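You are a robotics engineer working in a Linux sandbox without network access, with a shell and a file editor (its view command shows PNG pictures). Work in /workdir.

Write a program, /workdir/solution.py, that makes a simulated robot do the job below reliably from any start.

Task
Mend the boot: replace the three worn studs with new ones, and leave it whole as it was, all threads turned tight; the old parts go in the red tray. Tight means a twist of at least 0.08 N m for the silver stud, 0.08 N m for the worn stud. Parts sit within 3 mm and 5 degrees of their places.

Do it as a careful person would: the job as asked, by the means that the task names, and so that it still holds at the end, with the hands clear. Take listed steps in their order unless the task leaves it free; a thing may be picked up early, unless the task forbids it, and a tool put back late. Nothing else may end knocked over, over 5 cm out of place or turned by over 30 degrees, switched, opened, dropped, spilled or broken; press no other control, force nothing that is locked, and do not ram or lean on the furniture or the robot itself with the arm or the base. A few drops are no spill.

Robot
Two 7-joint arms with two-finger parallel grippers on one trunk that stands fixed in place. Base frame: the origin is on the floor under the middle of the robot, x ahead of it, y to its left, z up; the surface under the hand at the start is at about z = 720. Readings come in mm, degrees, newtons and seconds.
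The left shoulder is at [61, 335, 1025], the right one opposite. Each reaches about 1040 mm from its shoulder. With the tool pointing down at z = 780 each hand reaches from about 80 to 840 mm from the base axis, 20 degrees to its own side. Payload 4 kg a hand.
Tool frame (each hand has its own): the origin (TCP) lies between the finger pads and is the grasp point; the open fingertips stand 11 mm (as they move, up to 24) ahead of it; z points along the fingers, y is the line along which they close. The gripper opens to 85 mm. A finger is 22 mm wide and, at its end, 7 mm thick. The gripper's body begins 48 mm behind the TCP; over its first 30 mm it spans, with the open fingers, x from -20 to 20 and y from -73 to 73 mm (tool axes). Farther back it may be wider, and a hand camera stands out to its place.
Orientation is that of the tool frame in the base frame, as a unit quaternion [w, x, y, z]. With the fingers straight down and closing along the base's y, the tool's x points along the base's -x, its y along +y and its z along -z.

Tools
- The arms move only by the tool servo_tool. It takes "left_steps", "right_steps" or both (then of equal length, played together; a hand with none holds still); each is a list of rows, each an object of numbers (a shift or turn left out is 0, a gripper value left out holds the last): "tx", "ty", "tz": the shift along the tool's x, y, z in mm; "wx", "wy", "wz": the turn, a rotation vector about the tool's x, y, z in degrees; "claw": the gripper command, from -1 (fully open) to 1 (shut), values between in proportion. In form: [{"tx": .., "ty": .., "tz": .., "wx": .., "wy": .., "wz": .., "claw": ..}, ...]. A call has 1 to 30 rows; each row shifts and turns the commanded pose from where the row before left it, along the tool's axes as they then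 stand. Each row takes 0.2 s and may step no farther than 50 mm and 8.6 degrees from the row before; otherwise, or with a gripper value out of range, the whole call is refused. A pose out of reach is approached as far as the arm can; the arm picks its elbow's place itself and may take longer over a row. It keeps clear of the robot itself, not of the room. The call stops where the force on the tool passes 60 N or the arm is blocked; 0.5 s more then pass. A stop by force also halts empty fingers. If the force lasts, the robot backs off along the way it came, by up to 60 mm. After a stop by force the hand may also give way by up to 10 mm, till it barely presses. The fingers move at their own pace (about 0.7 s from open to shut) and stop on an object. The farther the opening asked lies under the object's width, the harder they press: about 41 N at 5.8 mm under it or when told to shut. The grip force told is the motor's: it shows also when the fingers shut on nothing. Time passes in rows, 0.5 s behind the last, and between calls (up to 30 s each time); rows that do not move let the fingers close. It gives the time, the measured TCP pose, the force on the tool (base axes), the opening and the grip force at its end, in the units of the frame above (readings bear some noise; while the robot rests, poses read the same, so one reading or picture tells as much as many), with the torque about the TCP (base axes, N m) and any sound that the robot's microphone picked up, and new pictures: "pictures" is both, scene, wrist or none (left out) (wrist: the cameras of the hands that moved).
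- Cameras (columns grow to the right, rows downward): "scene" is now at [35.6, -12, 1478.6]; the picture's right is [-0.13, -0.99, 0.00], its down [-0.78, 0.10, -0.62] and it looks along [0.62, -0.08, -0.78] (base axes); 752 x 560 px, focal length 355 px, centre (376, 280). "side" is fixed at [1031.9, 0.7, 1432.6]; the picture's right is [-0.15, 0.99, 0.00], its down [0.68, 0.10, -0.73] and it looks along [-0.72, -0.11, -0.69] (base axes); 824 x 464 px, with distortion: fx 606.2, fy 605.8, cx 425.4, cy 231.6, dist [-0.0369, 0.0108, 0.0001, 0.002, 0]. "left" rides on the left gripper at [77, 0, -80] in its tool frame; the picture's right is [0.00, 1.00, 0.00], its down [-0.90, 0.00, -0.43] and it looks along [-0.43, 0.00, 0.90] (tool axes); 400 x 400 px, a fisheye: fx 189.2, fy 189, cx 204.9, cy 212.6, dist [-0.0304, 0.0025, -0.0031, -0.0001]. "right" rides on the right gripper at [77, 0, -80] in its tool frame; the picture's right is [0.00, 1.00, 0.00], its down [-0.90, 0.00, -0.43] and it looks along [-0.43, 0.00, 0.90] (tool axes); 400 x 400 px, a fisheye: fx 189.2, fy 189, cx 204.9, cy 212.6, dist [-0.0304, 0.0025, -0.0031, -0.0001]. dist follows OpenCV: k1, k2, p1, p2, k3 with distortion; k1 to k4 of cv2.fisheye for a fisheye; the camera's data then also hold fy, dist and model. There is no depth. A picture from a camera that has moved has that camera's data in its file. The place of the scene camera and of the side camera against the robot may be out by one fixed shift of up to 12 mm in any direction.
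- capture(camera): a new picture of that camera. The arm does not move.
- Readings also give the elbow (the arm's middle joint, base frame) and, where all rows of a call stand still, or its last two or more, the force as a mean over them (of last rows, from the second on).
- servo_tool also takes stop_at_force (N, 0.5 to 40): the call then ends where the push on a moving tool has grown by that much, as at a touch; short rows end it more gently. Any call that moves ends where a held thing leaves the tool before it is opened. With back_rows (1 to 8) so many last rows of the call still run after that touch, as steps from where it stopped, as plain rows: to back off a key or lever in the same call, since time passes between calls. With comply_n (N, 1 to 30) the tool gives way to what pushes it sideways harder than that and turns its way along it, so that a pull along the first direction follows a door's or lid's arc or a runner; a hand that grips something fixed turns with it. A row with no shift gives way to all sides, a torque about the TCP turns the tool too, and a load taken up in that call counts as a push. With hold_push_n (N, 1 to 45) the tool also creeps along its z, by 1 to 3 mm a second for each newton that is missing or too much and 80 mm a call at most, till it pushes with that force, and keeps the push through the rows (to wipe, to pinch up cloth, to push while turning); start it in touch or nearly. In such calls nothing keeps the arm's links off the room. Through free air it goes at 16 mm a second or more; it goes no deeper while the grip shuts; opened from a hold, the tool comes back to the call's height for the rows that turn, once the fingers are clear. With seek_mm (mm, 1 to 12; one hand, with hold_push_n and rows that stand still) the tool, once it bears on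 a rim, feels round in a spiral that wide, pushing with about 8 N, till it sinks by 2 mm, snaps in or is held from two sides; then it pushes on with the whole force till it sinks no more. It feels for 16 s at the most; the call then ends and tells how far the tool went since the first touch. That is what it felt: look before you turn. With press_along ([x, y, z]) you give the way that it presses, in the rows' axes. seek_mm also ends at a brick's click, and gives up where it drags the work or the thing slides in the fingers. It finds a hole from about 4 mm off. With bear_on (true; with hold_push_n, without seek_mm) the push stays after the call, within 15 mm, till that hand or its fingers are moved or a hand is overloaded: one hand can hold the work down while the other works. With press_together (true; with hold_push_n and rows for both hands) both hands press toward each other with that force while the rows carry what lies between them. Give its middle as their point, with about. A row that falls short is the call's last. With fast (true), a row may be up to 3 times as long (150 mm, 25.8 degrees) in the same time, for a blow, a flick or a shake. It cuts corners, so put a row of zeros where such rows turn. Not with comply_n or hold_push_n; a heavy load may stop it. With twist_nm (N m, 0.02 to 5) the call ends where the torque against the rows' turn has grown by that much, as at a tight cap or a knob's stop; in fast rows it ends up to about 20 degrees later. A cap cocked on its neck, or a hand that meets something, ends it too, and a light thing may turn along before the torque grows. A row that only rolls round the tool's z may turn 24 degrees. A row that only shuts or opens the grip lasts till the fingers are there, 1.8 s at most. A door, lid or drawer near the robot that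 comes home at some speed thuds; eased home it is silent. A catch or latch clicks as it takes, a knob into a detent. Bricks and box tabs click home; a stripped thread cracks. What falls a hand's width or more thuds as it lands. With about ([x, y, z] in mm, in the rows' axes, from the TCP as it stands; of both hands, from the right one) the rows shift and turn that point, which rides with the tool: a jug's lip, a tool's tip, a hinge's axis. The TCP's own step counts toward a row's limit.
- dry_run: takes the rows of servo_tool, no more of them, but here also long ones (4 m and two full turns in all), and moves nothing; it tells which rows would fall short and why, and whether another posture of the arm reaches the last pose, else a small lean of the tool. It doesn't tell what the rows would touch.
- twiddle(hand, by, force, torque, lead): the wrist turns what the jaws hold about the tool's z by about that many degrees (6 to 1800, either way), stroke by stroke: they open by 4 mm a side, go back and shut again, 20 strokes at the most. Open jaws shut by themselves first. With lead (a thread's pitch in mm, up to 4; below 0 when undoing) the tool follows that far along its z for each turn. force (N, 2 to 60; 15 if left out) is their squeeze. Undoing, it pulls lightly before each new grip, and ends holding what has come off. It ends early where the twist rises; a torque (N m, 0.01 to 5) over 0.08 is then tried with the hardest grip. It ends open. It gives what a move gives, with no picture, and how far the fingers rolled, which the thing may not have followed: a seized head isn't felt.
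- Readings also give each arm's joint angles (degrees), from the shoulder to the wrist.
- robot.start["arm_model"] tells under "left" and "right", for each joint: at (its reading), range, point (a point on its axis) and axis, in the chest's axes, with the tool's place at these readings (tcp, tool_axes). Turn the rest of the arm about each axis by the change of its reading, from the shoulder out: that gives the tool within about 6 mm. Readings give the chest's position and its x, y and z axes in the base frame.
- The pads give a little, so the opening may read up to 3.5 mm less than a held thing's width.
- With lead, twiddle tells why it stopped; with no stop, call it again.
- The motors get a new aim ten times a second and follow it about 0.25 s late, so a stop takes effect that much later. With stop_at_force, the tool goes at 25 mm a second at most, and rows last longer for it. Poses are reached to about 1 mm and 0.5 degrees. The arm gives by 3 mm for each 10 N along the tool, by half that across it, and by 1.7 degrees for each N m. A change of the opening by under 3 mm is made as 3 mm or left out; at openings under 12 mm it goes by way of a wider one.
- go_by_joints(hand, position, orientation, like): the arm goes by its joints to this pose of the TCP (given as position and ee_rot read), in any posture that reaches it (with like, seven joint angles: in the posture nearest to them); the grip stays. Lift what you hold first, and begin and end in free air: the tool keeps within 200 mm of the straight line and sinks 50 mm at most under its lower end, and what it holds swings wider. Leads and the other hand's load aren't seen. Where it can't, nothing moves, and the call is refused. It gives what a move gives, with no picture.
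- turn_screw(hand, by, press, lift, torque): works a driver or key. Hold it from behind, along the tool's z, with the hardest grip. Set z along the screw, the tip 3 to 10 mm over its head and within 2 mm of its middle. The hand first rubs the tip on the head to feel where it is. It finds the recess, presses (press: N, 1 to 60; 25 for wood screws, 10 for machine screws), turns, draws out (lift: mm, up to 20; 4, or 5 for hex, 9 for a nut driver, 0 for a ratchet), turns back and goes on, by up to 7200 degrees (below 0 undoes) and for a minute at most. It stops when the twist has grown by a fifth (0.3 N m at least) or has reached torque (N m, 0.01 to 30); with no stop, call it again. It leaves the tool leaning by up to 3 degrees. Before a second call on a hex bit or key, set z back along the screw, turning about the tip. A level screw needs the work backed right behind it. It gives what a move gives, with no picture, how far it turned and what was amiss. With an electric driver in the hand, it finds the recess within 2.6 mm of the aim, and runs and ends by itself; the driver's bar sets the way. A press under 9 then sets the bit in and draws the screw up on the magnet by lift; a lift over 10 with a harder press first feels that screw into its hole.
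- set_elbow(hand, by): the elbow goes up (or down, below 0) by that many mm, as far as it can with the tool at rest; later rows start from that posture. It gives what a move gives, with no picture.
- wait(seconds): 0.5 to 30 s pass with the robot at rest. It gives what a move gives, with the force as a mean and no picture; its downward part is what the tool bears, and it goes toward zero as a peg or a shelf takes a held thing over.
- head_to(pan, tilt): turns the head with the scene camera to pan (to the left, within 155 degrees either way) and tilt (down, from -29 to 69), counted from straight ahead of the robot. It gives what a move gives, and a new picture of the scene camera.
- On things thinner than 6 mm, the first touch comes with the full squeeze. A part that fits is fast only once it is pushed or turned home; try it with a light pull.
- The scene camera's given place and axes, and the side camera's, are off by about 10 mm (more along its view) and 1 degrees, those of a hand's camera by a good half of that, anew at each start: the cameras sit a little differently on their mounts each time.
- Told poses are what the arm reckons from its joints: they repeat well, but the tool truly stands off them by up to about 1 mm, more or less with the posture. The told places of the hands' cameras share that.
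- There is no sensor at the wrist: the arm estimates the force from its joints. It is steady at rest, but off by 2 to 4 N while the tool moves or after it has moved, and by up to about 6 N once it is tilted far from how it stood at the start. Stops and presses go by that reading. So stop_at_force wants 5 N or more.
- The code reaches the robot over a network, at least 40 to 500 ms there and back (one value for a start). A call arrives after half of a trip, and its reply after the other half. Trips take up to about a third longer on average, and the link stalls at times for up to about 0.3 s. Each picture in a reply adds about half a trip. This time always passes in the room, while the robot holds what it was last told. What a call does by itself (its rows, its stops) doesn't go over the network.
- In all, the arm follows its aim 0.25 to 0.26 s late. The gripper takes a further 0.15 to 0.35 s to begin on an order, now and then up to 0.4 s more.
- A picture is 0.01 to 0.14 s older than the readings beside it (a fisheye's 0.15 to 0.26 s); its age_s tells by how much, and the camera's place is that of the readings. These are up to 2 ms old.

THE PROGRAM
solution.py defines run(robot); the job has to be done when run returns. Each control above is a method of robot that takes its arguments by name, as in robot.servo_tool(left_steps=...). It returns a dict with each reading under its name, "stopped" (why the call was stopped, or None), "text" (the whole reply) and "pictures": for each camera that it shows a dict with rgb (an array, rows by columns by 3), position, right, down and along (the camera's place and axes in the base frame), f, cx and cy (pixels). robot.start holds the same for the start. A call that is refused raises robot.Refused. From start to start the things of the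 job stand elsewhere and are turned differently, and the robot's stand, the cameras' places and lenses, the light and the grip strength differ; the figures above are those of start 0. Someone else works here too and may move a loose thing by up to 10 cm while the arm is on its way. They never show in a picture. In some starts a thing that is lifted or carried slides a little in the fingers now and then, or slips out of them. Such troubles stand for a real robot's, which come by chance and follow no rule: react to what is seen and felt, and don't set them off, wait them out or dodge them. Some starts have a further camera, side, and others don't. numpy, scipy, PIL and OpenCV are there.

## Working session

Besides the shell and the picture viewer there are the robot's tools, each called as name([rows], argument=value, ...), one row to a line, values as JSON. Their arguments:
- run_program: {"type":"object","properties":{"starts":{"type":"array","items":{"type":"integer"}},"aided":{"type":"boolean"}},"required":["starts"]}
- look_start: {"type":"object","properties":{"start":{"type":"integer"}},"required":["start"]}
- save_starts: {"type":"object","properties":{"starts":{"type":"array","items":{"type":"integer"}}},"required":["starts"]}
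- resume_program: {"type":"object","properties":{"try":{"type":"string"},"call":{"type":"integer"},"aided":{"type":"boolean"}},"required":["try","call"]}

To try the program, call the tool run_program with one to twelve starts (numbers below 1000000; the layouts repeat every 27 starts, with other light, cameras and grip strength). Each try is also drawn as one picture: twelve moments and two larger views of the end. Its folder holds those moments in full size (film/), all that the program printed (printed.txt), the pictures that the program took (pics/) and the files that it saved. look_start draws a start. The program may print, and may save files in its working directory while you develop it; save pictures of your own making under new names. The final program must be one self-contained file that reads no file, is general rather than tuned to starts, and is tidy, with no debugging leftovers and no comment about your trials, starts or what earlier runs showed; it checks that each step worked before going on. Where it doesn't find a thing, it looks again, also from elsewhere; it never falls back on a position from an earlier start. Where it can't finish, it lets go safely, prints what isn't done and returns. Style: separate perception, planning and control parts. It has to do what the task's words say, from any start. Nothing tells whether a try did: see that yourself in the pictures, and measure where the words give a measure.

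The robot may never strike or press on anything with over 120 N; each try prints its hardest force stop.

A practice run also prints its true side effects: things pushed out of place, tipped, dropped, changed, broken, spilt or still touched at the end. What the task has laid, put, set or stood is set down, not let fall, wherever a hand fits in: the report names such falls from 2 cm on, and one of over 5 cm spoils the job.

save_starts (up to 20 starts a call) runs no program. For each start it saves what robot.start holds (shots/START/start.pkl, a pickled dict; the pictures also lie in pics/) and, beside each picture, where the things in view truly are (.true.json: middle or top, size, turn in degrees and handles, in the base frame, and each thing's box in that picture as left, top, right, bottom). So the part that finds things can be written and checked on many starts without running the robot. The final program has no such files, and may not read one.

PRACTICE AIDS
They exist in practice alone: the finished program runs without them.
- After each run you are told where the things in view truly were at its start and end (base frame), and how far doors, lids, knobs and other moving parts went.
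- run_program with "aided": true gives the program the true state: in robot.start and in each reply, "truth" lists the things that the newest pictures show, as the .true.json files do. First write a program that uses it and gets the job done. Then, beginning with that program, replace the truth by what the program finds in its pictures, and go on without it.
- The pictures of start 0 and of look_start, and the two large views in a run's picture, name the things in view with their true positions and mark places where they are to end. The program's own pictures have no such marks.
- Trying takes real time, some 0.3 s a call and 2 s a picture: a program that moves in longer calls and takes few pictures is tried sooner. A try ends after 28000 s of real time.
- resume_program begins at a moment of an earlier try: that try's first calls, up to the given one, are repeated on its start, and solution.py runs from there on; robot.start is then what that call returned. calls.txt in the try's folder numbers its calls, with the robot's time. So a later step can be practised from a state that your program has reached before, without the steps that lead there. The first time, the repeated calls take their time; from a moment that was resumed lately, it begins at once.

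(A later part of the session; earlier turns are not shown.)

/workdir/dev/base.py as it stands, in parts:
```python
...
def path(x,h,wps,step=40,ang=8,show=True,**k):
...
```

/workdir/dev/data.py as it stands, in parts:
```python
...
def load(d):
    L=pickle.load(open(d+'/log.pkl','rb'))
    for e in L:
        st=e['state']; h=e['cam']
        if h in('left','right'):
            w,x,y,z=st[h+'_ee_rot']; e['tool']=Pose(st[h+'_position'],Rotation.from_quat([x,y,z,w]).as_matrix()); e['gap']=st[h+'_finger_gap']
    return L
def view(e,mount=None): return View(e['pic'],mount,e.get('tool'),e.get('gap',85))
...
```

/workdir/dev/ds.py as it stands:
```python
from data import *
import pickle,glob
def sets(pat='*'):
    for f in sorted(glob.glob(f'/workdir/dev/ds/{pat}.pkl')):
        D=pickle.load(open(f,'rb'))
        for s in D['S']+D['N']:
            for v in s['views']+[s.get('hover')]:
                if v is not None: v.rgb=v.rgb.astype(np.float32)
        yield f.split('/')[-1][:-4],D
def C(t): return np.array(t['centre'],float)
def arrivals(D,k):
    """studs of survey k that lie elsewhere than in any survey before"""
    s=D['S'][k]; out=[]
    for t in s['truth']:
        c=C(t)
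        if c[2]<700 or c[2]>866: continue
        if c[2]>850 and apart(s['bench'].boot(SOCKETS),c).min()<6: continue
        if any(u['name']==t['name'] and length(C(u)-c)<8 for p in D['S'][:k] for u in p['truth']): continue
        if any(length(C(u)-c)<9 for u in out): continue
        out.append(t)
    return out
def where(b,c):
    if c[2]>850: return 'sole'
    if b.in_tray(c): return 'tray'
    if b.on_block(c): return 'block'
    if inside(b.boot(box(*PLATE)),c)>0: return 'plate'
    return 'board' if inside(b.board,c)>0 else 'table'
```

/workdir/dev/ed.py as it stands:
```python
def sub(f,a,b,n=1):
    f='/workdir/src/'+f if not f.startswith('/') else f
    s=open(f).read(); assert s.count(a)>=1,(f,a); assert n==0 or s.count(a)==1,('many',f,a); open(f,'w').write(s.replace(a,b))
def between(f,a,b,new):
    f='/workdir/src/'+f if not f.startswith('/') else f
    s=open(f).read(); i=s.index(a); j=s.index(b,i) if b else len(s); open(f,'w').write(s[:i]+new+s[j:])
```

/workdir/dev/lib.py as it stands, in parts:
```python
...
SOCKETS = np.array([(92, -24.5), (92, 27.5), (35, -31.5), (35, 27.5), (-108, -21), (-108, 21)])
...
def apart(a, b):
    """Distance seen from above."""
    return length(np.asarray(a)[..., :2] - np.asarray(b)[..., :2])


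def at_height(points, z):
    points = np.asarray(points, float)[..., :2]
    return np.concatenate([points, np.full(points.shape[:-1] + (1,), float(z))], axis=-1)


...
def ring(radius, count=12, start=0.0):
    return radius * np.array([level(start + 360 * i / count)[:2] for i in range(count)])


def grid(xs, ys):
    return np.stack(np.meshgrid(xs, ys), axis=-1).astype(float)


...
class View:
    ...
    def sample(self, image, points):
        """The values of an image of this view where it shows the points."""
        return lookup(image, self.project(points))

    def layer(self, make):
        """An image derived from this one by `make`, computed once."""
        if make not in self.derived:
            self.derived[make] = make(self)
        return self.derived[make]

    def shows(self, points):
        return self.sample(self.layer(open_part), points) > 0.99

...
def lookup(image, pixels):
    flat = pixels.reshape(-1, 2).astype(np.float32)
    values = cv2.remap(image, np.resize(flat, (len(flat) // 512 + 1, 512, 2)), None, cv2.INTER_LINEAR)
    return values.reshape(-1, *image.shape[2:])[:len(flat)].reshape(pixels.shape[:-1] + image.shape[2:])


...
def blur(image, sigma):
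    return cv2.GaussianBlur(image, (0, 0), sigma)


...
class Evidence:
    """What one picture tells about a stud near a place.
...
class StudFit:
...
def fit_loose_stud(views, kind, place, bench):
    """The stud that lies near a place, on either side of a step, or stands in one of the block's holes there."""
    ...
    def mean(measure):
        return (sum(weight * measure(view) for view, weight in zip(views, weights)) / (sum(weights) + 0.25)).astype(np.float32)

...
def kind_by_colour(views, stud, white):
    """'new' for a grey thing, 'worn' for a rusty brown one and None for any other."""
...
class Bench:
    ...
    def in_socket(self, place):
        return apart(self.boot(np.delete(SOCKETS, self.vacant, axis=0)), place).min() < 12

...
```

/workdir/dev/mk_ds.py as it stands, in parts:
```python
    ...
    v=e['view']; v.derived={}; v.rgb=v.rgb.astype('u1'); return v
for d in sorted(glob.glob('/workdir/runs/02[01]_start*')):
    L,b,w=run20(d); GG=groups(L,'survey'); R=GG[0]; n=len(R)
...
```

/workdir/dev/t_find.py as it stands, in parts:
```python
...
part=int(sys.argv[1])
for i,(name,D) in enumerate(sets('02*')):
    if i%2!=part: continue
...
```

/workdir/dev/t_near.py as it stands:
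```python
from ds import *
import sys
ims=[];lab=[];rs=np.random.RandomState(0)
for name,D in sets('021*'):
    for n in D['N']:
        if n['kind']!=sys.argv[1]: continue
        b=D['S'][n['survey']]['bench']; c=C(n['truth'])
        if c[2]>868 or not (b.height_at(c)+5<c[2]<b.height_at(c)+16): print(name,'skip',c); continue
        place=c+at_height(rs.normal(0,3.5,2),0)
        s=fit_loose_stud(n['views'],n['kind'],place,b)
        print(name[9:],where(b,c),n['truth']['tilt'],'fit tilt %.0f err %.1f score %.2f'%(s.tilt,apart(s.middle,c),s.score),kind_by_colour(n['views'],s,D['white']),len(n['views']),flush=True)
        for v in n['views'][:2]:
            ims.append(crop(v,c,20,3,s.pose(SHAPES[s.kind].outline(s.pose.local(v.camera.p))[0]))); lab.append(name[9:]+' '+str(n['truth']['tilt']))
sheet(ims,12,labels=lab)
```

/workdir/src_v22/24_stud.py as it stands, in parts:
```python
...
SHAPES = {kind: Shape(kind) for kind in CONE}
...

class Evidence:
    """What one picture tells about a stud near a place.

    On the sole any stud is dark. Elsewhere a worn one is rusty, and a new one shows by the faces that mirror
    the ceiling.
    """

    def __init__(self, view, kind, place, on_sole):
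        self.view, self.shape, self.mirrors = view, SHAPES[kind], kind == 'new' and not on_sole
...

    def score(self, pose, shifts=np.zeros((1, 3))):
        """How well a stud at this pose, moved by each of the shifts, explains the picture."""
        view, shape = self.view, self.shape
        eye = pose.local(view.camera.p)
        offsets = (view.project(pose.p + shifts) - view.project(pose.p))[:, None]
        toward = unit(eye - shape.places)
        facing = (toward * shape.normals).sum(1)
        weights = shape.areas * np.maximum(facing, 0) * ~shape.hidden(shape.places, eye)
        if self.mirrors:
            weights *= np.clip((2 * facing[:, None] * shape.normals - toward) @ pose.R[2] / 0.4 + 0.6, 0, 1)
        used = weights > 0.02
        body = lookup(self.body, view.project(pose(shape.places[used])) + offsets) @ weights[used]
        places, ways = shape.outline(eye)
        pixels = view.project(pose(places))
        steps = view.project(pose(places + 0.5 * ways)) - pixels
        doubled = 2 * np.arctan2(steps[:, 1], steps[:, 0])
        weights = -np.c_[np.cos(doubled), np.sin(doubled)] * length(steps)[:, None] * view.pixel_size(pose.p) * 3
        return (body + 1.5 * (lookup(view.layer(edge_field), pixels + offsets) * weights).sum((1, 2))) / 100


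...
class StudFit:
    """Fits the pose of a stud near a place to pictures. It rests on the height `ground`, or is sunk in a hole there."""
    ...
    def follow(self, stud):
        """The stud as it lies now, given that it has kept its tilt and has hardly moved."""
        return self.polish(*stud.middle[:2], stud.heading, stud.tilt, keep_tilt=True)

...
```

run_program(starts=[0,3,4,7,8,9,10,11,12,13], aided=true)

```text
start 0: the program ran to its end; ended at 475 s after 230 calls; force stops 0; side effects: none; picture: runs/024_start0/film.png
truly, at the start (base frame, mm): silver stud middle [590.0, -254.0, 737.0], turned 157.0 degrees; silver stud middle [686.0, 93.0, 858.0], turned -90.0 degrees; silver stud middle [634.0, -50.0, 858.0], turned -90.0 degrees; silver stud middle [575.0, -180.0, 737.0], turned 28.0 degrees; silver stud middle [482.0, -22.0, 737.0], turned 119.0 degrees; silver stud middle [693.0, -107.0, 858.0], turned -90.0 degrees; worn stud middle [644.0, 93.0, 856.0], turned -90.0 degrees; worn stud middle [693.0, -50.0, 856.0], turned -90.0 degrees; worn stud middle [641.0, -107.0, 856.0], turned -90.0 degrees; stud tray top [528.0, 79.0, 733.0], turned -21.0 degrees; red tray middle [528.0, 79.0, 740.0], turned -21.0 degrees; blue football boot middle [665.0, -15.0, 790.0], turned -90.0 degrees; stud changing board middle [615.0, -15.0, 730.0], turned -90.0 degrees; new rubber outsole middle [620.0, 320.0, 731.0], turned -180.0 degrees
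truly, at the end (base frame, mm): silver stud middle [590.0, -254.0, 737.0], turned 157.0 degrees; silver stud middle [686.0, 93.0, 858.0], turned -90.0 degrees; silver stud middle [634.0, -50.0, 858.0], turned -90.0 degrees; silver stud middle [656.0, 66.0, 863.0], turned -56.0 degrees; silver stud middle [482.0, -22.0, 737.0], turned 119.0 degrees; silver stud middle [693.0, -107.0, 858.0], turned -90.0 degrees; worn stud middle [644.0, 93.0, 856.0], turned -90.0 degrees; worn stud middle [693.0, -50.0, 856.0], turned -90.0 degrees; worn stud middle [641.0, -107.0, 856.0], turned -90.0 degrees; stud tray top [528.0, 79.0, 733.0], turned -21.0 degrees; blue football boot middle [665.0, -15.0, 790.0], turned -90.0 degrees; red tray middle [528.0, 79.0, 740.0], turned -21.0 degrees; stud changing board middle [615.0, -15.0, 730.0], turned -90.0 degrees; lasted black shoe middle [515.0, 590.0, 786.0], turned -90.0 degrees; soling cradle middle [515.0, 590.0, 754.0], turned -90.0 degrees; new rubber outsole middle [620.0, 320.0, 731.0], turned -180.0 degrees

start 3: the program ran to its end; ended at 426 s after 213 calls; force stops 0; side effects: none; picture: runs/024_start3/film.png
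truly, at the start (base frame, mm): silver stud middle [454.0, -349.0, 728.0], turned 174.0 degrees; silver stud middle [564.0, -543.0, 858.0], turned 90.0 degrees; silver stud middle [616.0, -400.0, 858.0], turned 90.0 degrees; silver stud middle [644.0, -186.0, 737.0], turned 161.0 degrees; silver stud middle [706.0, -372.0, 737.0], turned 71.0 degrees; silver stud middle [557.0, -343.0, 858.0], turned 90.0 degrees; worn stud middle [606.0, -543.0, 856.0], turned 90.0 degrees; worn stud middle [557.0, -400.0, 856.0], turned 90.0 degrees; worn stud middle [609.0, -343.0, 856.0], turned 90.0 degrees; stud tray top [728.0, -461.0, 733.0], turned 36.0 degrees; blue football boot middle [585.0, -435.0, 790.0], turned 90.0 degrees; new rubber outsole middle [630.0, -770.0, 731.0], turned 0.0 degrees; order sheet middle [330.0, -840.0, 720.0], its own corners [[231.0, -777.0, 720.0], [220.0, -881.0, 720.0], [429.0, -903.0, 720.0], [440.0, -799.0, 721.0]], 100% lying open; stud changing board middle [635.0, -435.0, 730.0], turned 90.0 degrees
truly, at the end (base frame, mm): silver stud middle [454.0, -349.0, 728.0], turned 174.0 degrees; silver stud middle [564.0, -543.0, 858.0], turned 90.0 degrees; silver stud middle [616.0, -400.0, 858.0], turned 90.0 degrees; silver stud middle [644.0, -186.0, 737.0], turned 161.0 degrees; silver stud middle [577.0, -438.0, 861.0], turned -131.0 degrees; silver stud middle [557.0, -343.0, 858.0], turned 90.0 degrees; worn stud middle [606.0, -543.0, 856.0], turned 90.0 degrees; worn stud middle [557.0, -400.0, 856.0], turned 90.0 degrees; worn stud middle [609.0, -343.0, 856.0], turned 90.0 degrees; stud tray top [728.0, -461.0, 733.0], turned 36.0 degrees; blue football boot middle [585.0, -435.0, 790.0], turned 90.0 degrees; stud changing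 board middle [635.0, -435.0, 730.0], turned 90.0 degrees; red tray middle [728.0, -461.0, 740.0], turned 36.0 degrees; new rubber outsole middle [630.0, -770.0, 731.0], turned 0.0 degrees

start 4: the program ran to its end; ended at 462 s after 231 calls; force stops 0; side effects: none; picture: runs/024_start4/film.png
truly, at the start (base frame, mm): silver stud middle [520.0, -206.0, 737.0], turned 83.0 degrees; silver stud middle [686.0, 143.0, 858.0], turned -90.0 degrees; silver stud middle [634.0, 0.0, 858.0], turned -90.0 degrees; silver stud middle [767.0, 76.0, 737.0], turned -62.0 degrees; silver stud middle [624.0, -136.0, 737.0], turned -34.0 degrees; silver stud middle [693.0, -57.0, 858.0], turned -90.0 degrees; worn stud middle [644.0, 143.0, 856.0], turned -90.0 degrees; worn stud middle [693.0, 0.0, 856.0], turned -90.0 degrees; worn stud middle [641.0, -57.0, 856.0], turned -90.0 degrees; stud tray top [512.0, 72.0, 733.0], turned 127.0 degrees; red tray middle [512.0, 72.0, 740.0], turned 127.0 degrees; blue football boot middle [665.0, 35.0, 790.0], turned -90.0 degrees
truly, at the end (base frame, mm): silver stud middle [665.0, 90.0, 860.0], turned -157.0 degrees; silver stud middle [686.0, 143.0, 858.0], turned -90.0 degrees; silver stud middle [634.0, 0.0, 858.0], turned -90.0 degrees; silver stud middle [767.0, 76.0, 737.0], turned -62.0 degrees; silver stud middle [624.0, -136.0, 737.0], turned -34.0 degrees; silver stud middle [693.0, -57.0, 858.0], turned -90.0 degrees; worn stud middle [644.0, 143.0, 856.0], turned -90.0 degrees; worn stud middle [693.0, 0.0, 856.0], turned -90.0 degrees; worn stud middle [641.0, -57.0, 856.0], turned -90.0 degrees; stud tray top [512.0, 72.0, 733.0], turned 127.0 degrees; blue football boot middle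 [665.0, 35.0, 790.0], turned -90.0 degrees; stud changing board middle [615.0, 35.0, 730.0], turned -90.0 degrees; red tray middle [512.0, 72.0, 740.0], turned 127.0 degrees; lasted black shoe middle [515.0, 640.0, 786.0], turned -90.0 degrees; soling cradle middle [515.0, 640.0, 754.0], turned -90.0 degrees; new rubber outsole middle [620.0, 370.0, 731.0], turned -180.0 degrees

start 7: the program ran to its end; ended at 556 s after 286 calls; force stops 0; side effects: none; picture: runs/024_start7/film.png
truly, at the start (base frame, mm): silver stud middle [737.0, -336.0, 737.0], turned 177.0 degrees; silver stud middle [736.0, -7.0, 858.0], turned -90.0 degrees; silver stud middle [684.0, -150.0, 858.0], turned -90.0 degrees; silver stud middle [648.0, -386.0, 728.0], turned 178.0 degrees; silver stud middle [485.0, -248.0, 730.0], turned 176.0 degrees; silver stud middle [743.0, -207.0, 858.0], turned -90.0 degrees; worn stud middle [694.0, -7.0, 856.0], turned -90.0 degrees; worn stud middle [743.0, -150.0, 856.0], turned -90.0 degrees; worn stud middle [691.0, -207.0, 856.0], turned -90.0 degrees; stud tray top [565.0, 55.0, 733.0], turned -90.0 degrees
truly, at the end (base frame, mm): silver stud middle [703.0, -68.0, 860.0], turned 74.0 degrees; silver stud middle [736.0, -7.0, 858.0], turned -90.0 degrees; silver stud middle [684.0, -150.0, 858.0], turned -90.0 degrees; silver stud middle [729.0, -87.0, 860.0], turned 0.0 degrees; silver stud middle [485.0, -248.0, 730.0], turned 176.0 degrees; silver stud middle [743.0, -207.0, 858.0], turned -90.0 degrees; worn stud middle [694.0, -7.0, 856.0], turned -90.0 degrees; worn stud middle [743.0, -150.0, 856.0], turned -90.0 degrees; worn stud middle [691.0, -207.0, 856.0], turned -90.0 degrees; stud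 tray top [565.0, 55.0, 733.0], turned -90.0 degrees; blue football boot middle [715.0, -115.0, 790.0], turned -90.0 degrees; stud changing board middle [665.0, -115.0, 730.0], turned -90.0 degrees; red tray middle [565.0, 55.0, 740.0], turned -90.0 degrees; lasted black shoe middle [565.0, 490.0, 786.0], turned -90.0 degrees; soling cradle middle [565.0, 490.0, 754.0], turned -90.0 degrees; new rubber outsole middle [670.0, 220.0, 731.0], turned -180.0 degrees

start 8: the program ran to its end; ended at 519 s after 259 calls; force stops 0; side effects: none; picture: runs/024_start8/film.png
truly, at the start (base frame, mm): silver stud middle [479.0, -266.0, 738.0], turned -77.0 degrees; silver stud middle [686.0, 93.0, 858.0], turned -90.0 degrees; silver stud middle [634.0, -50.0, 858.0], turned -90.0 degrees; silver stud middle [758.0, -164.0, 737.0], turned 150.0 degrees; silver stud middle [478.0, -58.0, 738.0], turned -8.0 degrees; silver stud middle [693.0, -107.0, 858.0], turned -90.0 degrees; worn stud middle [644.0, 93.0, 856.0], turned -90.0 degrees; worn stud middle [693.0, -50.0, 856.0], turned -90.0 degrees; worn stud middle [641.0, -107.0, 856.0], turned -90.0 degrees; stud tray top [515.0, 155.0, 733.0], turned -90.0 degrees; red tray middle [515.0, 155.0, 740.0], turned -90.0 degrees; blue football boot middle [665.0, -15.0, 790.0], turned -90.0 degrees; stud changing board middle [615.0, -15.0, 730.0], turned -90.0 degrees; new rubber outsole middle [620.0, 320.0, 731.0], turned -180.0 degrees
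truly, at the end (base frame, mm): silver stud middle [479.0, -266.0, 738.0], turned -77.0 degrees; silver stud middle [686.0, 93.0, 858.0], turned -90.0 degrees; silver stud middle [634.0, -50.0, 858.0], turned -90.0 degrees; silver stud middle [647.0, -136.0, 861.0], turned 156.0 degrees; silver stud middle [853.0, 38.0, 729.0], turned 103.0 degrees; silver stud middle [693.0, -107.0, 858.0], turned -90.0 degrees; worn stud middle [644.0, 93.0, 856.0], turned -90.0 degrees; worn stud middle [693.0, -50.0, 856.0], turned -90.0 degrees; worn stud middle [641.0, -107.0, 856.0], turned -90.0 degrees; stud tray top [515.0, 155.0, 733.0], turned -90.0 degrees; blue football boot middle [665.0, -15.0, 790.0], turned -90.0 degrees; stud changing board middle [615.0, -15.0, 730.0], turned -90.0 degrees; lasted black shoe middle [515.0, 590.0, 786.0], turned -90.0 degrees; soling cradle middle [515.0, 590.0, 754.0], turned -90.0 degrees; red tray middle [515.0, 155.0, 740.0], turned -90.0 degrees; new rubber outsole middle [620.0, 320.0, 731.0], turned -180.0 degrees

start 9: the program ran to its end; ended at 588 s after 248 calls; force stops 0; side effects: none; picture: runs/024_start9/film.png
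truly, at the start (base frame, mm): silver stud middle [475.0, -571.0, 737.0], turned 124.0 degrees; silver stud middle [564.0, -543.0, 858.0], turned 90.0 degrees; silver stud middle [616.0, -400.0, 858.0], turned 90.0 degrees; silver stud middle [674.0, -350.0, 737.0], turned 49.0 degrees; silver stud middle [712.0, -496.0, 737.0], turned -131.0 degrees; silver stud middle [557.0, -343.0, 858.0], turned 90.0 degrees; worn stud middle [606.0, -543.0, 856.0], turned 90.0 degrees; worn stud middle [557.0, -400.0, 856.0], turned 90.0 degrees; worn stud middle [609.0, -343.0, 856.0], turned 90.0 degrees; stud tray top [735.0, -605.0, 733.0], turned 90.0 degrees; blue football boot middle [585.0, -435.0, 790.0], turned 90.0 degrees
truly, at the end (base frame, mm): silver stud middle [475.0, -571.0, 737.0], turned 124.0 degrees; silver stud middle [564.0, -543.0, 858.0], turned 90.0 degrees; silver stud middle [616.0, -400.0, 858.0], turned 90.0 degrees; silver stud middle [606.0, -448.0, 861.0], turned -158.0 degrees; silver stud middle [719.0, -494.0, 737.0], turned -125.0 degrees; silver stud middle [557.0, -343.0, 858.0], turned 90.0 degrees; worn stud middle [606.0, -543.0, 856.0], turned 90.0 degrees; worn stud middle [557.0, -400.0, 856.0], turned 90.0 degrees; worn stud middle [609.0, -343.0, 856.0], turned 90.0 degrees; stud tray top [735.0, -605.0, 733.0], turned 90.0 degrees; blue football boot middle [585.0, -435.0, 790.0], turned 90.0 degrees; stud changing board middle [635.0, -435.0, 730.0], turned 90.0 degrees; red tray middle [735.0, -605.0, 740.0], turned 90.0 degrees; new rubber outsole middle [630.0, -770.0, 731.0], turned 0.0 degrees

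start 10: the program ran to its end; ended at 425 s after 229 calls; force stops 0; side effects: none; picture: runs/024_start10/film.png
truly, at the start (base frame, mm): silver stud middle [532.0, -55.0, 737.0], turned 61.0 degrees; silver stud middle [686.0, 93.0, 858.0], turned -90.0 degrees; silver stud middle [634.0, -50.0, 858.0], turned -90.0 degrees; silver stud middle [757.0, 11.0, 737.0], turned 81.0 degrees; silver stud middle [576.0, -245.0, 737.0], turned -31.0 degrees; silver stud middle [693.0, -107.0, 858.0], turned -90.0 degrees; worn stud middle [644.0, 93.0, 856.0], turned -90.0 degrees; worn stud middle [693.0, -50.0, 856.0], turned -90.0 degrees; worn stud middle [641.0, -107.0, 856.0], turned -90.0 degrees; stud tray top [515.0, 155.0, 733.0], turned -90.0 degrees; red tray middle [515.0, 155.0, 740.0], turned -90.0 degrees; blue football boot middle [665.0, -15.0, 790.0], turned -90.0 degrees
truly, at the end (base frame, mm): silver stud middle [656.0, 78.0, 860.0], turned -62.0 degrees; silver stud middle [686.0, 93.0, 858.0], turned -90.0 degrees; silver stud middle [634.0, -50.0, 858.0], turned -90.0 degrees; silver stud middle [757.0, 11.0, 737.0], turned 81.0 degrees; silver stud middle [576.0, -245.0, 737.0], turned -31.0 degrees; silver stud middle [693.0, -107.0, 858.0], turned -90.0 degrees; worn stud middle [644.0, 93.0, 856.0], turned -90.0 degrees; worn stud middle [693.0, -50.0, 856.0], turned -90.0 degrees; worn stud middle [641.0, -107.0, 856.0], turned -90.0 degrees; stud tray top [515.0, 155.0, 733.0], turned -90.0 degrees; blue football boot middle [665.0, -15.0, 790.0], turned -90.0 degrees; red tray middle [515.0, 155.0, 740.0], turned -90.0 degrees; stud changing board middle [615.0, -15.0, 730.0], turned -90.0 degrees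; lasted black shoe middle [515.0, 590.0, 786.0], turned -90.0 degrees; new rubber outsole middle [620.0, 320.0, 731.0], turned -180.0 degrees; soling cradle middle [515.0, 590.0, 754.0], turned -90.0 degrees

start 11: the program ran to its end; ended at 592 s after 262 calls; force stops 0; side effects: none; picture: runs/024_start11/film.png
truly, at the start (base frame, mm): silver stud middle [570.0, -286.0, 729.0], turned 171.0 degrees; silver stud middle [686.0, 93.0, 858.0], turned -90.0 degrees; silver stud middle [634.0, -50.0, 858.0], turned -90.0 degrees; silver stud middle [576.0, -123.0, 737.0], turned 11.0 degrees; silver stud middle [487.0, 12.0, 737.0], turned -2.0 degrees; silver stud middle [693.0, -107.0, 858.0], turned -90.0 degrees; worn stud middle [644.0, 93.0, 856.0], turned -90.0 degrees; worn stud middle [693.0, -50.0, 856.0], turned -90.0 degrees; worn stud middle [641.0, -107.0, 856.0], turned -90.0 degrees; stud tray top [515.0, 155.0, 733.0], turned -90.0 degrees; red tray middle [515.0, 155.0, 740.0], turned -90.0 degrees; blue football boot middle [665.0, -15.0, 790.0], turned -90.0 degrees; stud changing board middle [615.0, -15.0, 730.0], turned -90.0 degrees
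truly, at the end (base frame, mm): silver stud middle [570.0, -286.0, 729.0], turned 171.0 degrees; silver stud middle [686.0, 93.0, 858.0], turned -90.0 degrees; silver stud middle [634.0, -50.0, 858.0], turned -90.0 degrees; silver stud middle [950.0, -42.0, 728.0], turned 153.0 degrees; silver stud middle [677.0, 76.0, 861.0], turned 63.0 degrees; silver stud middle [693.0, -107.0, 858.0], turned -90.0 degrees; worn stud middle [644.0, 93.0, 856.0], turned -90.0 degrees; worn stud middle [693.0, -50.0, 856.0], turned -90.0 degrees; worn stud middle [641.0, -107.0, 856.0], turned -90.0 degrees; stud tray top [515.0, 155.0, 733.0], turned -90.0 degrees; blue football boot middle [665.0, -15.0, 790.0], turned -90.0 degrees; stud changing board middle [615.0, -15.0, 730.0], turned -90.0 degrees; red tray middle [515.0, 155.0, 740.0], turned -90.0 degrees; lasted black shoe middle [515.0, 590.0, 786.0], turned -90.0 degrees; soling cradle middle [515.0, 590.0, 754.0], turned -90.0 degrees; new rubber outsole middle [620.0, 320.0, 731.0], turned -180.0 degrees

start 12: the program ran to its end; ended at 475 s after 265 calls; force stops 0; side effects: none; picture: runs/024_start12/film.png
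truly, at the start (base frame, mm): silver stud middle [745.0, -187.0, 737.0], turned -156.0 degrees; silver stud middle [686.0, 93.0, 858.0], turned -90.0 degrees; silver stud middle [634.0, -50.0, 858.0], turned -90.0 degrees; silver stud middle [452.0, -111.0, 737.0], turned -72.0 degrees; silver stud middle [549.0, 37.0, 737.0], turned 156.0 degrees; silver stud middle [693.0, -107.0, 858.0], turned -90.0 degrees; worn stud middle [644.0, 93.0, 856.0], turned -90.0 degrees; worn stud middle [693.0, -50.0, 856.0], turned -90.0 degrees; worn stud middle [641.0, -107.0, 856.0], turned -90.0 degrees; stud tray top [515.0, 155.0, 733.0], turned -90.0 degrees; red tray middle [515.0, 155.0, 740.0], turned -90.0 degrees; blue football boot middle [665.0, -15.0, 790.0], turned -90.0 degrees; new rubber outsole middle [620.0, 320.0, 731.0], turned -180.0 degrees; stud changing board middle [615.0, -15.0, 730.0], turned -90.0 degrees
truly, at the end (base frame, mm): silver stud middle [662.0, 33.0, 861.0], turned 109.0 degrees; silver stud middle [686.0, 93.0, 858.0], turned -90.0 degrees; silver stud middle [634.0, -50.0, 858.0], turned -90.0 degrees; silver stud middle [452.0, -111.0, 737.0], turned -72.0 degrees; silver stud middle [972.0, 22.0, 728.0], turned -132.0 degrees; silver stud middle [693.0, -107.0, 858.0], turned -90.0 degrees; worn stud middle [644.0, 93.0, 856.0], turned -90.0 degrees; worn stud middle [693.0, -50.0, 856.0], turned -90.0 degrees; worn stud middle [641.0, -107.0, 856.0], turned -90.0 degrees; stud tray top [515.0, 155.0, 733.0], turned -90.0 degrees; blue football boot middle [665.0, -15.0, 790.0], turned -90.0 degrees; stud changing board middle [615.0, -15.0, 730.0], turned -90.0 degrees; lasted black shoe middle [515.0, 590.0, 786.0], turned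 -90.0 degrees; red tray middle [515.0, 155.0, 740.0], turned -90.0 degrees; soling cradle middle [515.0, 590.0, 754.0], turned -90.0 degrees; new rubber outsole middle [620.0, 320.0, 731.0], turned -180.0 degrees

start 13: the program ran to its end; ended at 551 s after 247 calls; force stops 0; side effects: none; picture: runs/024_start13/film.png
truly, at the start (base frame, mm): silver stud middle [560.0, 1.0, 737.0], turned 48.0 degrees; silver stud middle [686.0, 93.0, 858.0], turned -90.0 degrees; silver stud middle [634.0, -50.0, 858.0], turned -90.0 degrees; silver stud middle [537.0, -57.0, 737.0], turned -18.0 degrees; silver stud middle [576.0, -196.0, 737.0], turned 72.0 degrees; silver stud middle [693.0, -107.0, 858.0], turned -90.0 degrees; worn stud middle [644.0, 93.0, 856.0], turned -90.0 degrees; worn stud middle [693.0, -50.0, 856.0], turned -90.0 degrees; worn stud middle [641.0, -107.0, 856.0], turned -90.0 degrees; stud tray top [515.0, 155.0, 733.0], turned -90.0 degrees; red tray middle [515.0, 155.0, 740.0], turned -90.0 degrees; blue football boot middle [665.0, -15.0, 790.0], turned -90.0 degrees; stud changing board middle [615.0, -15.0, 730.0], turned -90.0 degrees; new rubber outsole middle [620.0, 320.0, 731.0], turned -180.0 degrees
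truly, at the end (base frame, mm): silver stud middle [675.0, 12.0, 860.0], turned -11.0 degrees; silver stud middle [687.0, 93.0, 858.0], turned -90.0 degrees; silver stud middle [634.0, -49.0, 858.0], turned -90.0 degrees; silver stud middle [658.0, -98.0, 860.0], turned 142.0 degrees; silver stud middle [576.0, -196.0, 737.0], turned 72.0 degrees; silver stud middle [692.0, -107.0, 858.0], turned -90.0 degrees; worn stud middle [645.0, 94.0, 856.0], turned -90.0 degrees; worn stud middle [693.0, -50.0, 856.0], turned -90.0 degrees; worn stud middle [640.0, -106.0, 856.0], turned -90.0 degrees; stud tray top [515.0, 155.0, 733.0], turned -90.0 degrees; blue football boot middle [665.0, -14.0, 790.0], turned -90.0 degrees; stud changing board middle [615.0, -15.0, 730.0], turned -90.0 degrees; lasted black shoe middle [515.0, 590.0, 786.0], turned -90.0 degrees; red tray middle [515.0, 155.0, 740.0], turned -90.0 degrees; soling cradle middle [515.0, 590.0, 754.0], turned -90.0 degrees; new rubber outsole middle [620.0, 320.0, 731.0], turned -180.0 degrees
```

```bash
cd /workdir/dev; sed -i 's#runs/02\[01\]_start\*#runs/024_start*#' mk_ds.py; python mk_ds.py; sed -i "s/sets('021\*')/sets(sys.argv[2])/" t_near.py; python t_near.py new '024*'
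```

```text
s/024_start0 6 5
/024_start10 6 5
/024_start11 7 5
/024_start12 7 5
/024_start13 6 5
s/024_start3 6 5
s/024_start4 6 5
s/024_start7 7 5
s/024_start8 7 5
s/024_start9 7 5
0 sole 91 fit tilt 36 err 6.5 score 1.49 new 3
0 sole 91 fit tilt 114 err 9.7 score 1.13 new 3
0 sole 91 fit tilt 91 err 1.2 score 1.48 new 3
0 sole 111 fit tilt 111 err 1.6 score 1.46 new 3
0 sole 180 fit tilt 114 err 5.0 score 1.31 new 3
10 sole 91 fit tilt 33 err 4.5 score 1.62 new 3
10 sole 91 fit tilt 115 err 5.5 score 1.52 new 3
10 sole 98 fit tilt 114 err 11.4 score 1.51 new 3
10 sole 91 fit tilt 114 err 7.0 score 0.61 new 3
10 sole 95 fit tilt 115 err 5.8 score 1.29 new 3
11 sole 91 fit tilt 30 err 4.0 score 0.62 new 3
11 sole 91 fit tilt 93 err 14.9 score 1.50 worn 3
11 sole 91 fit tilt 115 err 11.3 score 1.24 new 3
11 sole 91 fit tilt 113 err 11.4 score 1.37 new 3
11 sole 111 fit tilt 109 err 0.6 score 1.54 new 3
12 sole 91 fit tilt 92 err 1.6 score 0.84 new 3
12 sole 91 fit tilt 93 err 9.4 score 1.13 new 3
12 sole 91 fit tilt 93 err 0.9 score 1.56 new 3
12 sole 91 fit tilt 109 err 7.1 score 1.46 new 3
12 sole 111 fit tilt 36 err 7.2 score 1.49 new 3
13 sole 91 fit tilt 91 err 16.6 score 1.63 None 3
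13 sole 91 fit tilt 115 err 7.1 score 1.36 new 3
13 sole 91 fit tilt 113 err 6.2 score 1.37 new 3
13 sole 111 fit tilt 112 err 0.9 score 1.50 new 3
13 sole 91 fit tilt 110 err 8.8 score 1.53 new 3
3 sole 111 fit tilt 112 err 9.1 score 0.56 new 3
3 sole 91 fit tilt 114 err 13.0 score 0.84 new 3
3 sole 91 fit tilt 36 err 4.1 score 1.40 new 3
3 sole 111 fit tilt 115 err 11.7 score 0.97 new 3
3 sole 111 fit tilt 112 err 10.0 score 1.23 new 3
4 sole 91 fit tilt 92 err 9.9 score 1.20 new 3
4 sole 91 fit tilt 94 err 12.6 score 1.25 new 3
4 sole 91 fit tilt 112 err 9.5 score 1.17 new 3
4 sole 91 fit tilt 113 err 19.1 score 1.63 None 3
4 sole 91 fit tilt 94 err 10.8 score 1.22 new 3
7 sole 91 fit tilt 90 err 0.7 score 1.25 new 3
7 sole 91 fit tilt 115 err 10.8 score 1.46 new 3
7 sole 111 fit tilt 110 err 0.1 score 1.64 new 3
7 sole 91 fit tilt 90 err 0.2 score 1.42 new 3
7 sole 91 fit tilt 90 err 15.6 score 1.20 new 3
8 sole 91 fit tilt 94 err 7.5 score 1.17 new 3
8 sole 111 fit tilt 114 err 9.6 score 1.49 new 3
8 sole 180 fit tilt 39 err 3.4 score 1.67 new 3
8 sole 180 fit tilt 118 err 8.7 score 1.08 new 3
8 sole 111 fit tilt 109 err 17.2 score 1.16 new 3
9 sole 91 fit tilt 114 err 11.2 score 1.56 None 3
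9 sole 91 fit tilt 92 err 0.7 score 1.09 new 3
9 sole 91 fit tilt 39 err 2.5 score 0.91 new 3
9 sole 35 fit tilt 104 err 12.9 score 1.27 None 3
9 sole 111 fit tilt 81 err 11.1 score 0.74 new 3
```

View /workdir/m1.png

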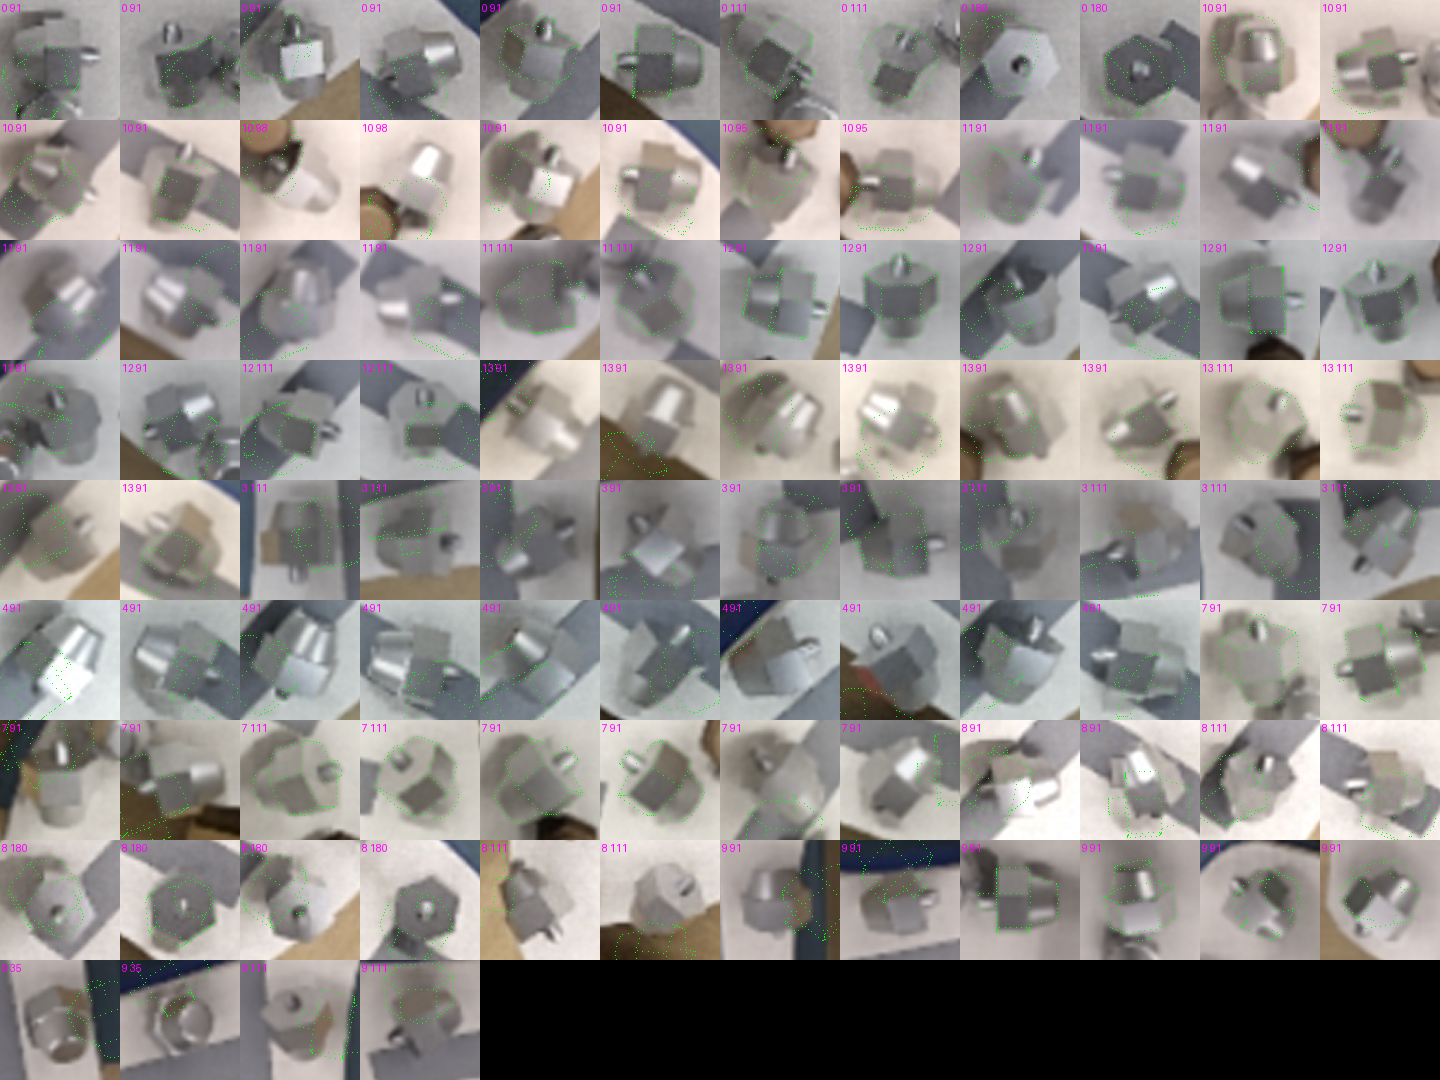

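```bash
cd /workdir/dev; cat > t_sole3.py <<'E'
from ds import *
import lib,sys,os
from multiprocessing import Pool
if not os.path.exists('sole.pkl'):
    out=[]
    for name,D in sets('024*'):
        for n in D['N']: out.append((name[9:],n,D['S'][n['survey']]['bench'],D['white']))
    pickle.dump(out,open('sole.pkl','wb'))
X=pickle.load(open('sole.pkl','rb'))
def mk_edge(knee,bw,sig):
    def f(view):
        xx = xy = yy = 0
        dk=-np.log(view.rgb.mean(2)+6); dk=blur(dk,sig) if sig else dk
        for image, weight in ((dk, 1.0), (view.layer(blueness), bw)):
            dx, dy = (cv2.Scharr(image, cv2.CV_32F, *order) * weight / 32 for order in ((1, 0), (0, 1)))
            xx, xy, yy = xx + dx * dx, xy + dx * dy, yy + dy * dy
        strength = np.sqrt(xx + yy) + 1e-6
        return np.dstack([xx - yy, 2 * xy]) * (view.layer(open_part) / strength / (strength + knee))[..., None]
    return f
_init=Evidence.__init__
def job(a):
    i,(body,knee,bw,sig)=a
    name,n,b,w=X[i]; c=C(n['truth']); rs=np.random.RandomState(i)
    lib.edge_field=mk_edge(knee,bw,sig)
    def init(s,*a): _init(s,*a); s.body*=body
    Evidence.__init__=init
    for v in n['views']: v.derived={}
    s=fit_loose_stud(n['views'],'new',c+at_height(rs.normal(0,3.5,2),0),b)
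    return apart(s.middle,c),s.score,abs(s.tilt-n['truth']['tilt'])
if __name__=='__main__':
  with Pool(2) as P:
    for p in eval(sys.argv[1]):
        R=np.array(P.map(job,[(i,p) for i in range(len(X))])); good=R[:,0]<2.5
        print(p,'good',good.sum(),'<5',(R[:,0]<5).sum(),'tilt ok',(R[:,2]<10).sum(),'scores good',np.percentile(R[good,1],[0,10,50,100]).round(2),'bad',np.sort(R[~good,1]).round(2)[::-1][:8],flush=True)
E
export OMP_NUM_THREADS=1 OPENBLAS_NUM_THREADS=1; time python t_sole3.py "[(0,0.08,2,0.6),(0,0.03,2,0.6),(0,0.03,1,0),(0,0.015,1,0.6)]"
```

```text
(0, 0.08, 2, 0.6) good 50 <5 50 tilt ok 50 scores good [0.37 0.42 0.48 0.73] bad []
(0, 0.03, 2, 0.6) good 50 <5 50 tilt ok 50 scores good [0.54 0.59 0.66 0.94] bad []
(0, 0.03, 1, 0) good 50 <5 50 tilt ok 50 scores good [0.56 0.61 0.68 0.95] bad []
(0, 0.015, 1, 0.6) good 50 <5 50 tilt ok 50 scores good [0.6  0.66 0.73 1.02] bad []
real	1m46.950s
user	3m18.738s
sys	0m2.185s
```

```bash
cd /workdir/dev; cat > e6.py <<'E'
from ed import *
between('24_stud.py','class Evidence:','    def score(self','''def body_map(view, feature, place):
    """Above 0 where a picture shows the feature more strongly than round about the place, below 0 elsewhere."""
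    image = view.layer(feature)

    def values(offsets):
        points = place + offsets.reshape(-1, 2) @ view.camera.R[:, :2].T
        return np.append(view.sample(image, points)[view.shows(points)], view.sample(image, place))

    ground = np.median(values(ring(22, 60)))
    if feature is rustiness:
        ground, contrast = max(ground, 0) + 0.01, 0.05
    else:
        near = values(grid(*[np.arange(-11, 12)] * 2))
        contrast = max(np.percentile(near, 90 if feature is blueness else 70) - ground, 0.15)
    body = np.clip((image - ground) / contrast, 0, 1) * (view.layer(not_black) if feature is blueness else 1)
    return ((body - 0.45) * view.layer(open_part)).astype(np.float32)


class Evidence:
    """What one picture tells about a stud near a place.

    Besides its edges, a worn stud is dark on the sole and rusty elsewhere. A new one has faces that mirror
    the ceiling, but on the white sole only its edges tell.
    """

    def __init__(self, view, kind, place, on_sole):
        self.view, self.shape, self.mirrors = view, SHAPES[kind], kind == 'new'
        if self.mirrors and on_sole:
            self.body, self.edge_weight = np.zeros(view.rgb.shape[:2], np.float32), 4.0
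        else:
            feature = blueness if self.mirrors else darkness if on_sole else rustiness
            self.body, self.edge_weight = body_map(view, feature, place), 1.5

''')
sub('24_stud.py','''        return (body + 1.5 * (lookup(view.layer(edge_field), pixels + offsets) * weights).sum((1, 2))) / 100
''','''        edges = (lookup(view.layer(edge_field), pixels + offsets) * weights).sum((1, 2))
        return (body + self.edge_weight * edges) / 100
''')
E
python e6.py; cd ..; ./build.sh lib; cd dev; cat > t_sole4.py <<'E'
from ds import *
from multiprocessing import Pool
X=pickle.load(open('sole.pkl','rb'))
def job(i):
    name,n,b,w=X[i]; c=C(n['truth']); rs=np.random.RandomState(i)
    s=fit_loose_stud(n['views'],'new',c+at_height(rs.normal(0,3.5,2),0),b)
    for _ in range(200):
        p=b.boot((rs.uniform(-135,135),rs.uniform(-25,25),8.5))
        if 32<apart(p,c)<60 and not b.in_socket(p) and apart(b.boot(SOCKETS),p).min()>16: break
    f=fit_loose_stud(n['views'],'new',p,b)
    h=n['hover'] and StudFit([n['hover']],'new',s.middle,b).follow(s)
    return apart(s.middle,c),s.score,kind_by_colour(n['views'],s,w)=='new',f.score*(apart(f.middle,c)>6 and not b.in_socket(f.middle)),h.score/s.score if h else 1,apart(h.middle,s.middle) if h else 0
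if __name__=='__main__':
  with Pool(2) as P:
    R=np.array(P.map(job,range(len(X))))
    print('err',R[:,0].max(),'score',np.sort(R[:,1])[:5].round(2),'colour',R[:,2].sum(),'false',np.sort(R[:,3])[::-1][:10].round(2),'hover ratio',np.sort(R[:,4])[:6].round(2),'shift',np.sort(R[:,5])[::-1][:5].round(1))
E
export OMP_NUM_THREADS=1 OPENBLAS_NUM_THREADS=1; python t_sole4.py; sed -i "s/sets('02\*')/sets(sys.argv[2])/" t_find.py;  (timeout 450 python t_find.py 0 '024*' > f0.txt 2>&1 &  timeout 450 python t_find.py 1 '024*' > f1.txt 2>&1; wait); cat f0.txt f1.txt | cut -c1-190
```

```text
err 1.7678473954762075 score [1.   1.07 1.07 1.11 1.11] colour 50.0 false [1.4  0.62 0.61 0.59 0.58 0.58 0.58 0.57 0.57 0.56] hover ratio [0.8  0.8  0.86 0.91 0.91 0.91] shift [1.1 1.  0.8 0.8 0.7]

 4 0 1 new sole 91 found [(2, 0.63, 9.6, 0.12)] false [(3, 'block', 0.0, 0.02), (4, 'block', 0.0, 0.02), (5, 'block', 0.0, 0.02)] [(2, 0.19)] 10
n 0.14 0.02; n 0.81 0.02; n 0.66 0.02; 
 4 0 5 new sole 180 found [] false [(0, 'sole', 1.05, 0.48), (3, 'block', 0.0, 0.02), (4, 'block', 0.0, 0.02)] [] 7

 4 11 1 new sole 91 found [(1, 1.0, 9.0, 0.2)] false [(3, 'board', 0.0, 0.01), (4, 'board', 0.0, 0.01), (5, 'block', 0.0, 0.01)] [(1, 0.2)] 8
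n 0.12 0.01; 
 4 11 3 new table 91 found [(1, 0.98, 4.1, 0.16)] false [(3, 'board', 0.0, 0.01), (4, 'board', 0.0, 0.01), (5, 'block', 0.0, 0.01)] [(1, 0.16)] 8

 4 11 4 new sole 91 found [(0, 0.82, 11.2, 0.19)] false [(3, 'board', 0.0, 0.01), (4, 'board', 0.0, 0.01), (5, 'block', 0.0, 0.01)] [(0, 0.23)] 8

 4 11 5 new sole 91 found [(0, 1.1, 9.7, 0.44)] false [(3, 'board', 0.0, 0.01), (4, 'board', 0.0, 0.01), (5, 'block', 0.0, 0.01)] [] 8
n 0.13 0.01; n 0.81 0.02; n 0.65 0.02; 
 4 13 3 new sole 91 found [] false [(2, 'block', 0.0, 0.02), (3, 'block', 0.0, 0.02), (4, 'block', 0.0, 0.02)] [] 7

 4 13 4 new sole 111 found [] false [(2, 'block', 0.0, 0.02), (3, 'block', 0.0, 0.02), (4, 'table', 0.0, 0.01)] [] 9
n 0.24 0.02; 
 4 13 5 new sole 91 found [] false [(2, 'block', 0.0, 0.02), (3, 'block', 0.0, 0.02), (4, 'table', 0.0, 0.01)] [] 7

 4 4 1 new sole 91 found [(2, 0.71, 11.4, 0.07)] false [(3, 'block', 0.0, 0.01), (4, 'block', 0.0, 0.01), (5, 'board', 0.0, 0.01)] [(10, 0.04)] 7

 4 4 2 new sole 91 found [] false [(2, 'sole', 0.66, 0.11), (3, 'block', 0.0, 0.01), (4, 'board', 0.0, 0.01)] [] 9

 4 4 3 new sole 91 found [] false [(2, 'sole', 0.97, 0.13), (3, 'block', 0.0, 0.01), (4, 'block', 0.0, 0.01)] [] 9
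n 0.08 0.01; 
 4 4 5 new sole 91 found [] false [(2, 'sole', 0.54, 0.06), (3, 'block', 0.0, 0.01), (4, 'block', 0.0, 0.01)] [] 9

 4 8 1 new sole 91 found [(0, 1.27, 11.4, 0.77)] false [(3, 'block', 0.0, 0.03), (4, 'block', 0.0, 0.03), (5, 'block', 0.0, 0.03)] [] 10

 4 8 2 new sole 111 found [(2, 0.96, 12.0, 0.14)] false [(3, 'block', 0.0, 0.03), (4, 'block', 0.0, 0.03), (5, 'block', 0.0, 0.03)] [] 9

 4 8 3 new sole 180 found [] false [(0, 'sole', 1.06, 0.47), (3, 'block', 0.0, 0.03), (4, 'block', 0.0, 0.03)] [(2, 0.15)] 9

 4 8 4 new sole 180 found [] false [(2, 'sole', 0.75, 0.08), (3, 'block', 0.0, 0.03), (4, 'block', 0.0, 0.03)] [(5, 0.11)] 9

 4 8 5 new table 111 found [(2, 0.54, 1.8, 0.11)] false [(3, 'block', 0.0, 0.03), (4, 'block', 0.0, 0.03), (5, 'block', 0.0, 0.03)] [(2, 0.21)] 9
n 0.58 0.03; 
 4 10 1 new sole 91 found [(2, 0.72, 7.3, 0.13)] false [(3, 'block', 0.0, 0.03), (4, 'block', 0.0, 0.02), (5, 'block', 0.0, 0.02)] [(2, 0.18)] 9

 4 10 2 new sole 91 found [(2, 0.96, 9.4, 0.13)] false [(3, 'block', 0.0, 0.03), (4, 'block', 0.0, 0.02), (5, 'block', 0.0, 0.02)] [] 7

 4 10 3 new sole 98 found [] false [(2, 'block', 0.0, 0.03), (3, 'block', 0.0, 0.03), (4, 'block', 0.0, 0.02)] [] 7

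 4 10 4 new sole 91 found [(2, 0.94, 6.4, 0.24)] false [(3, 'block', 0.0, 0.03), (4, 'block', 0.0, 0.02), (5, 'block', 0.0, 0.02)] [(1, 0.26)] 9

 4 10 5 new sole 95 found [] false [(2, 'block', 0.0, 0.03), (3, 'block', 0.0, 0.02), (4, 'block', 0.0, 0.02)] [] 8

 4 12 1 new table 91 found [(2, 0.96, 5.1, 0.19)] false [(3, 'block', 0.0, 0.02), (4, 'block', 0.0, 0.01), (5, 'board', 0.0, 0.01)] [(2, 0.2)] 8
n 0.11 0.01; 
 4 12 3 new sole 91 found [(2, 0.89, 10.6, 0.11)] false [(3, 'board', 0.0, 0.01), (4, 'block', 0.0, 0.01), (5, 'block', 0.0, 0.01)] [] 7

 4 12 4 new sole 91 found [] false [(2, 'sole', 0.0, 0.04), (3, 'block', 0.0, 0.01), (4, 'block', 0.0, 0.01)] [] 9

 4 12 5 new sole 91 found [(0, 1.03, 8.2, 0.72)] false [(3, 'block', 0.0, 0.02), (4, 'board', 0.0, 0.01), (5, 'block', 0.0, 0.01)] [(1, 0.23)] 7

 4 12 6 new sole 111 found [(2, 0.83, 11.4, 0.08)] false [(3, 'block', 0.0, 0.01), (4, 'board', 0.0, 0.01), (5, 'block', 0.0, 0.01)] [] 7
n 0.56 0.02; n 0.51 0.02; n 0.33 0.02; 
 4 3 4 new sole 111 found [] false [(2, 'sole', 0.85, 0.05), (3, 'board', 0.0, 0.01), (4, 'board', 0.0, 0.01)] [] 7
n 0.34 0.01; n 0.63 0.03; n 0.68 0.03; 
 4 7 3 new sole 91 found [(2, 0.88, 6.1, 0.11)] false [(3, 'block', 0.0, 0.03), (4, 'board', 0.0, 0.03), (5, 'block', 0.0, 0.02)] [(4, 0.12)] 7
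n 0.76 0.03; n 0.35 0.02; 
 4 7 6 new sole 91 found [(0, 1.01, 10.7, 0.57)] false [(2, 'block', 0.0, 0.02), (3, 'board', 0.0, 0.02), (4, 'block', 0.0, 0.02)] [(1, 0.19)] 8
n 0.41 0.01; 
 4 9 2 new sole 91 found [(0, 1.17, 4.1, 0.68)] false [(3, 'table', 0.0, 0.01), (4, 'block', 0.0, 0.01), (5, 'block', 0.0, 0.01)] [(2, 0.2)] 8
n 0.67 0.01; n 0.61 0.01; 
 4 9 5 new board 91 found [(0, 1.23, 4.3, 0.41)] false [(3, 'sole', 0.0, 0.02), (4, 'block', 0.0, 0.01), (5, 'board', 0.0, 0.01)] [(0, 0.35)] 7
n 0.3 0.01; 
```

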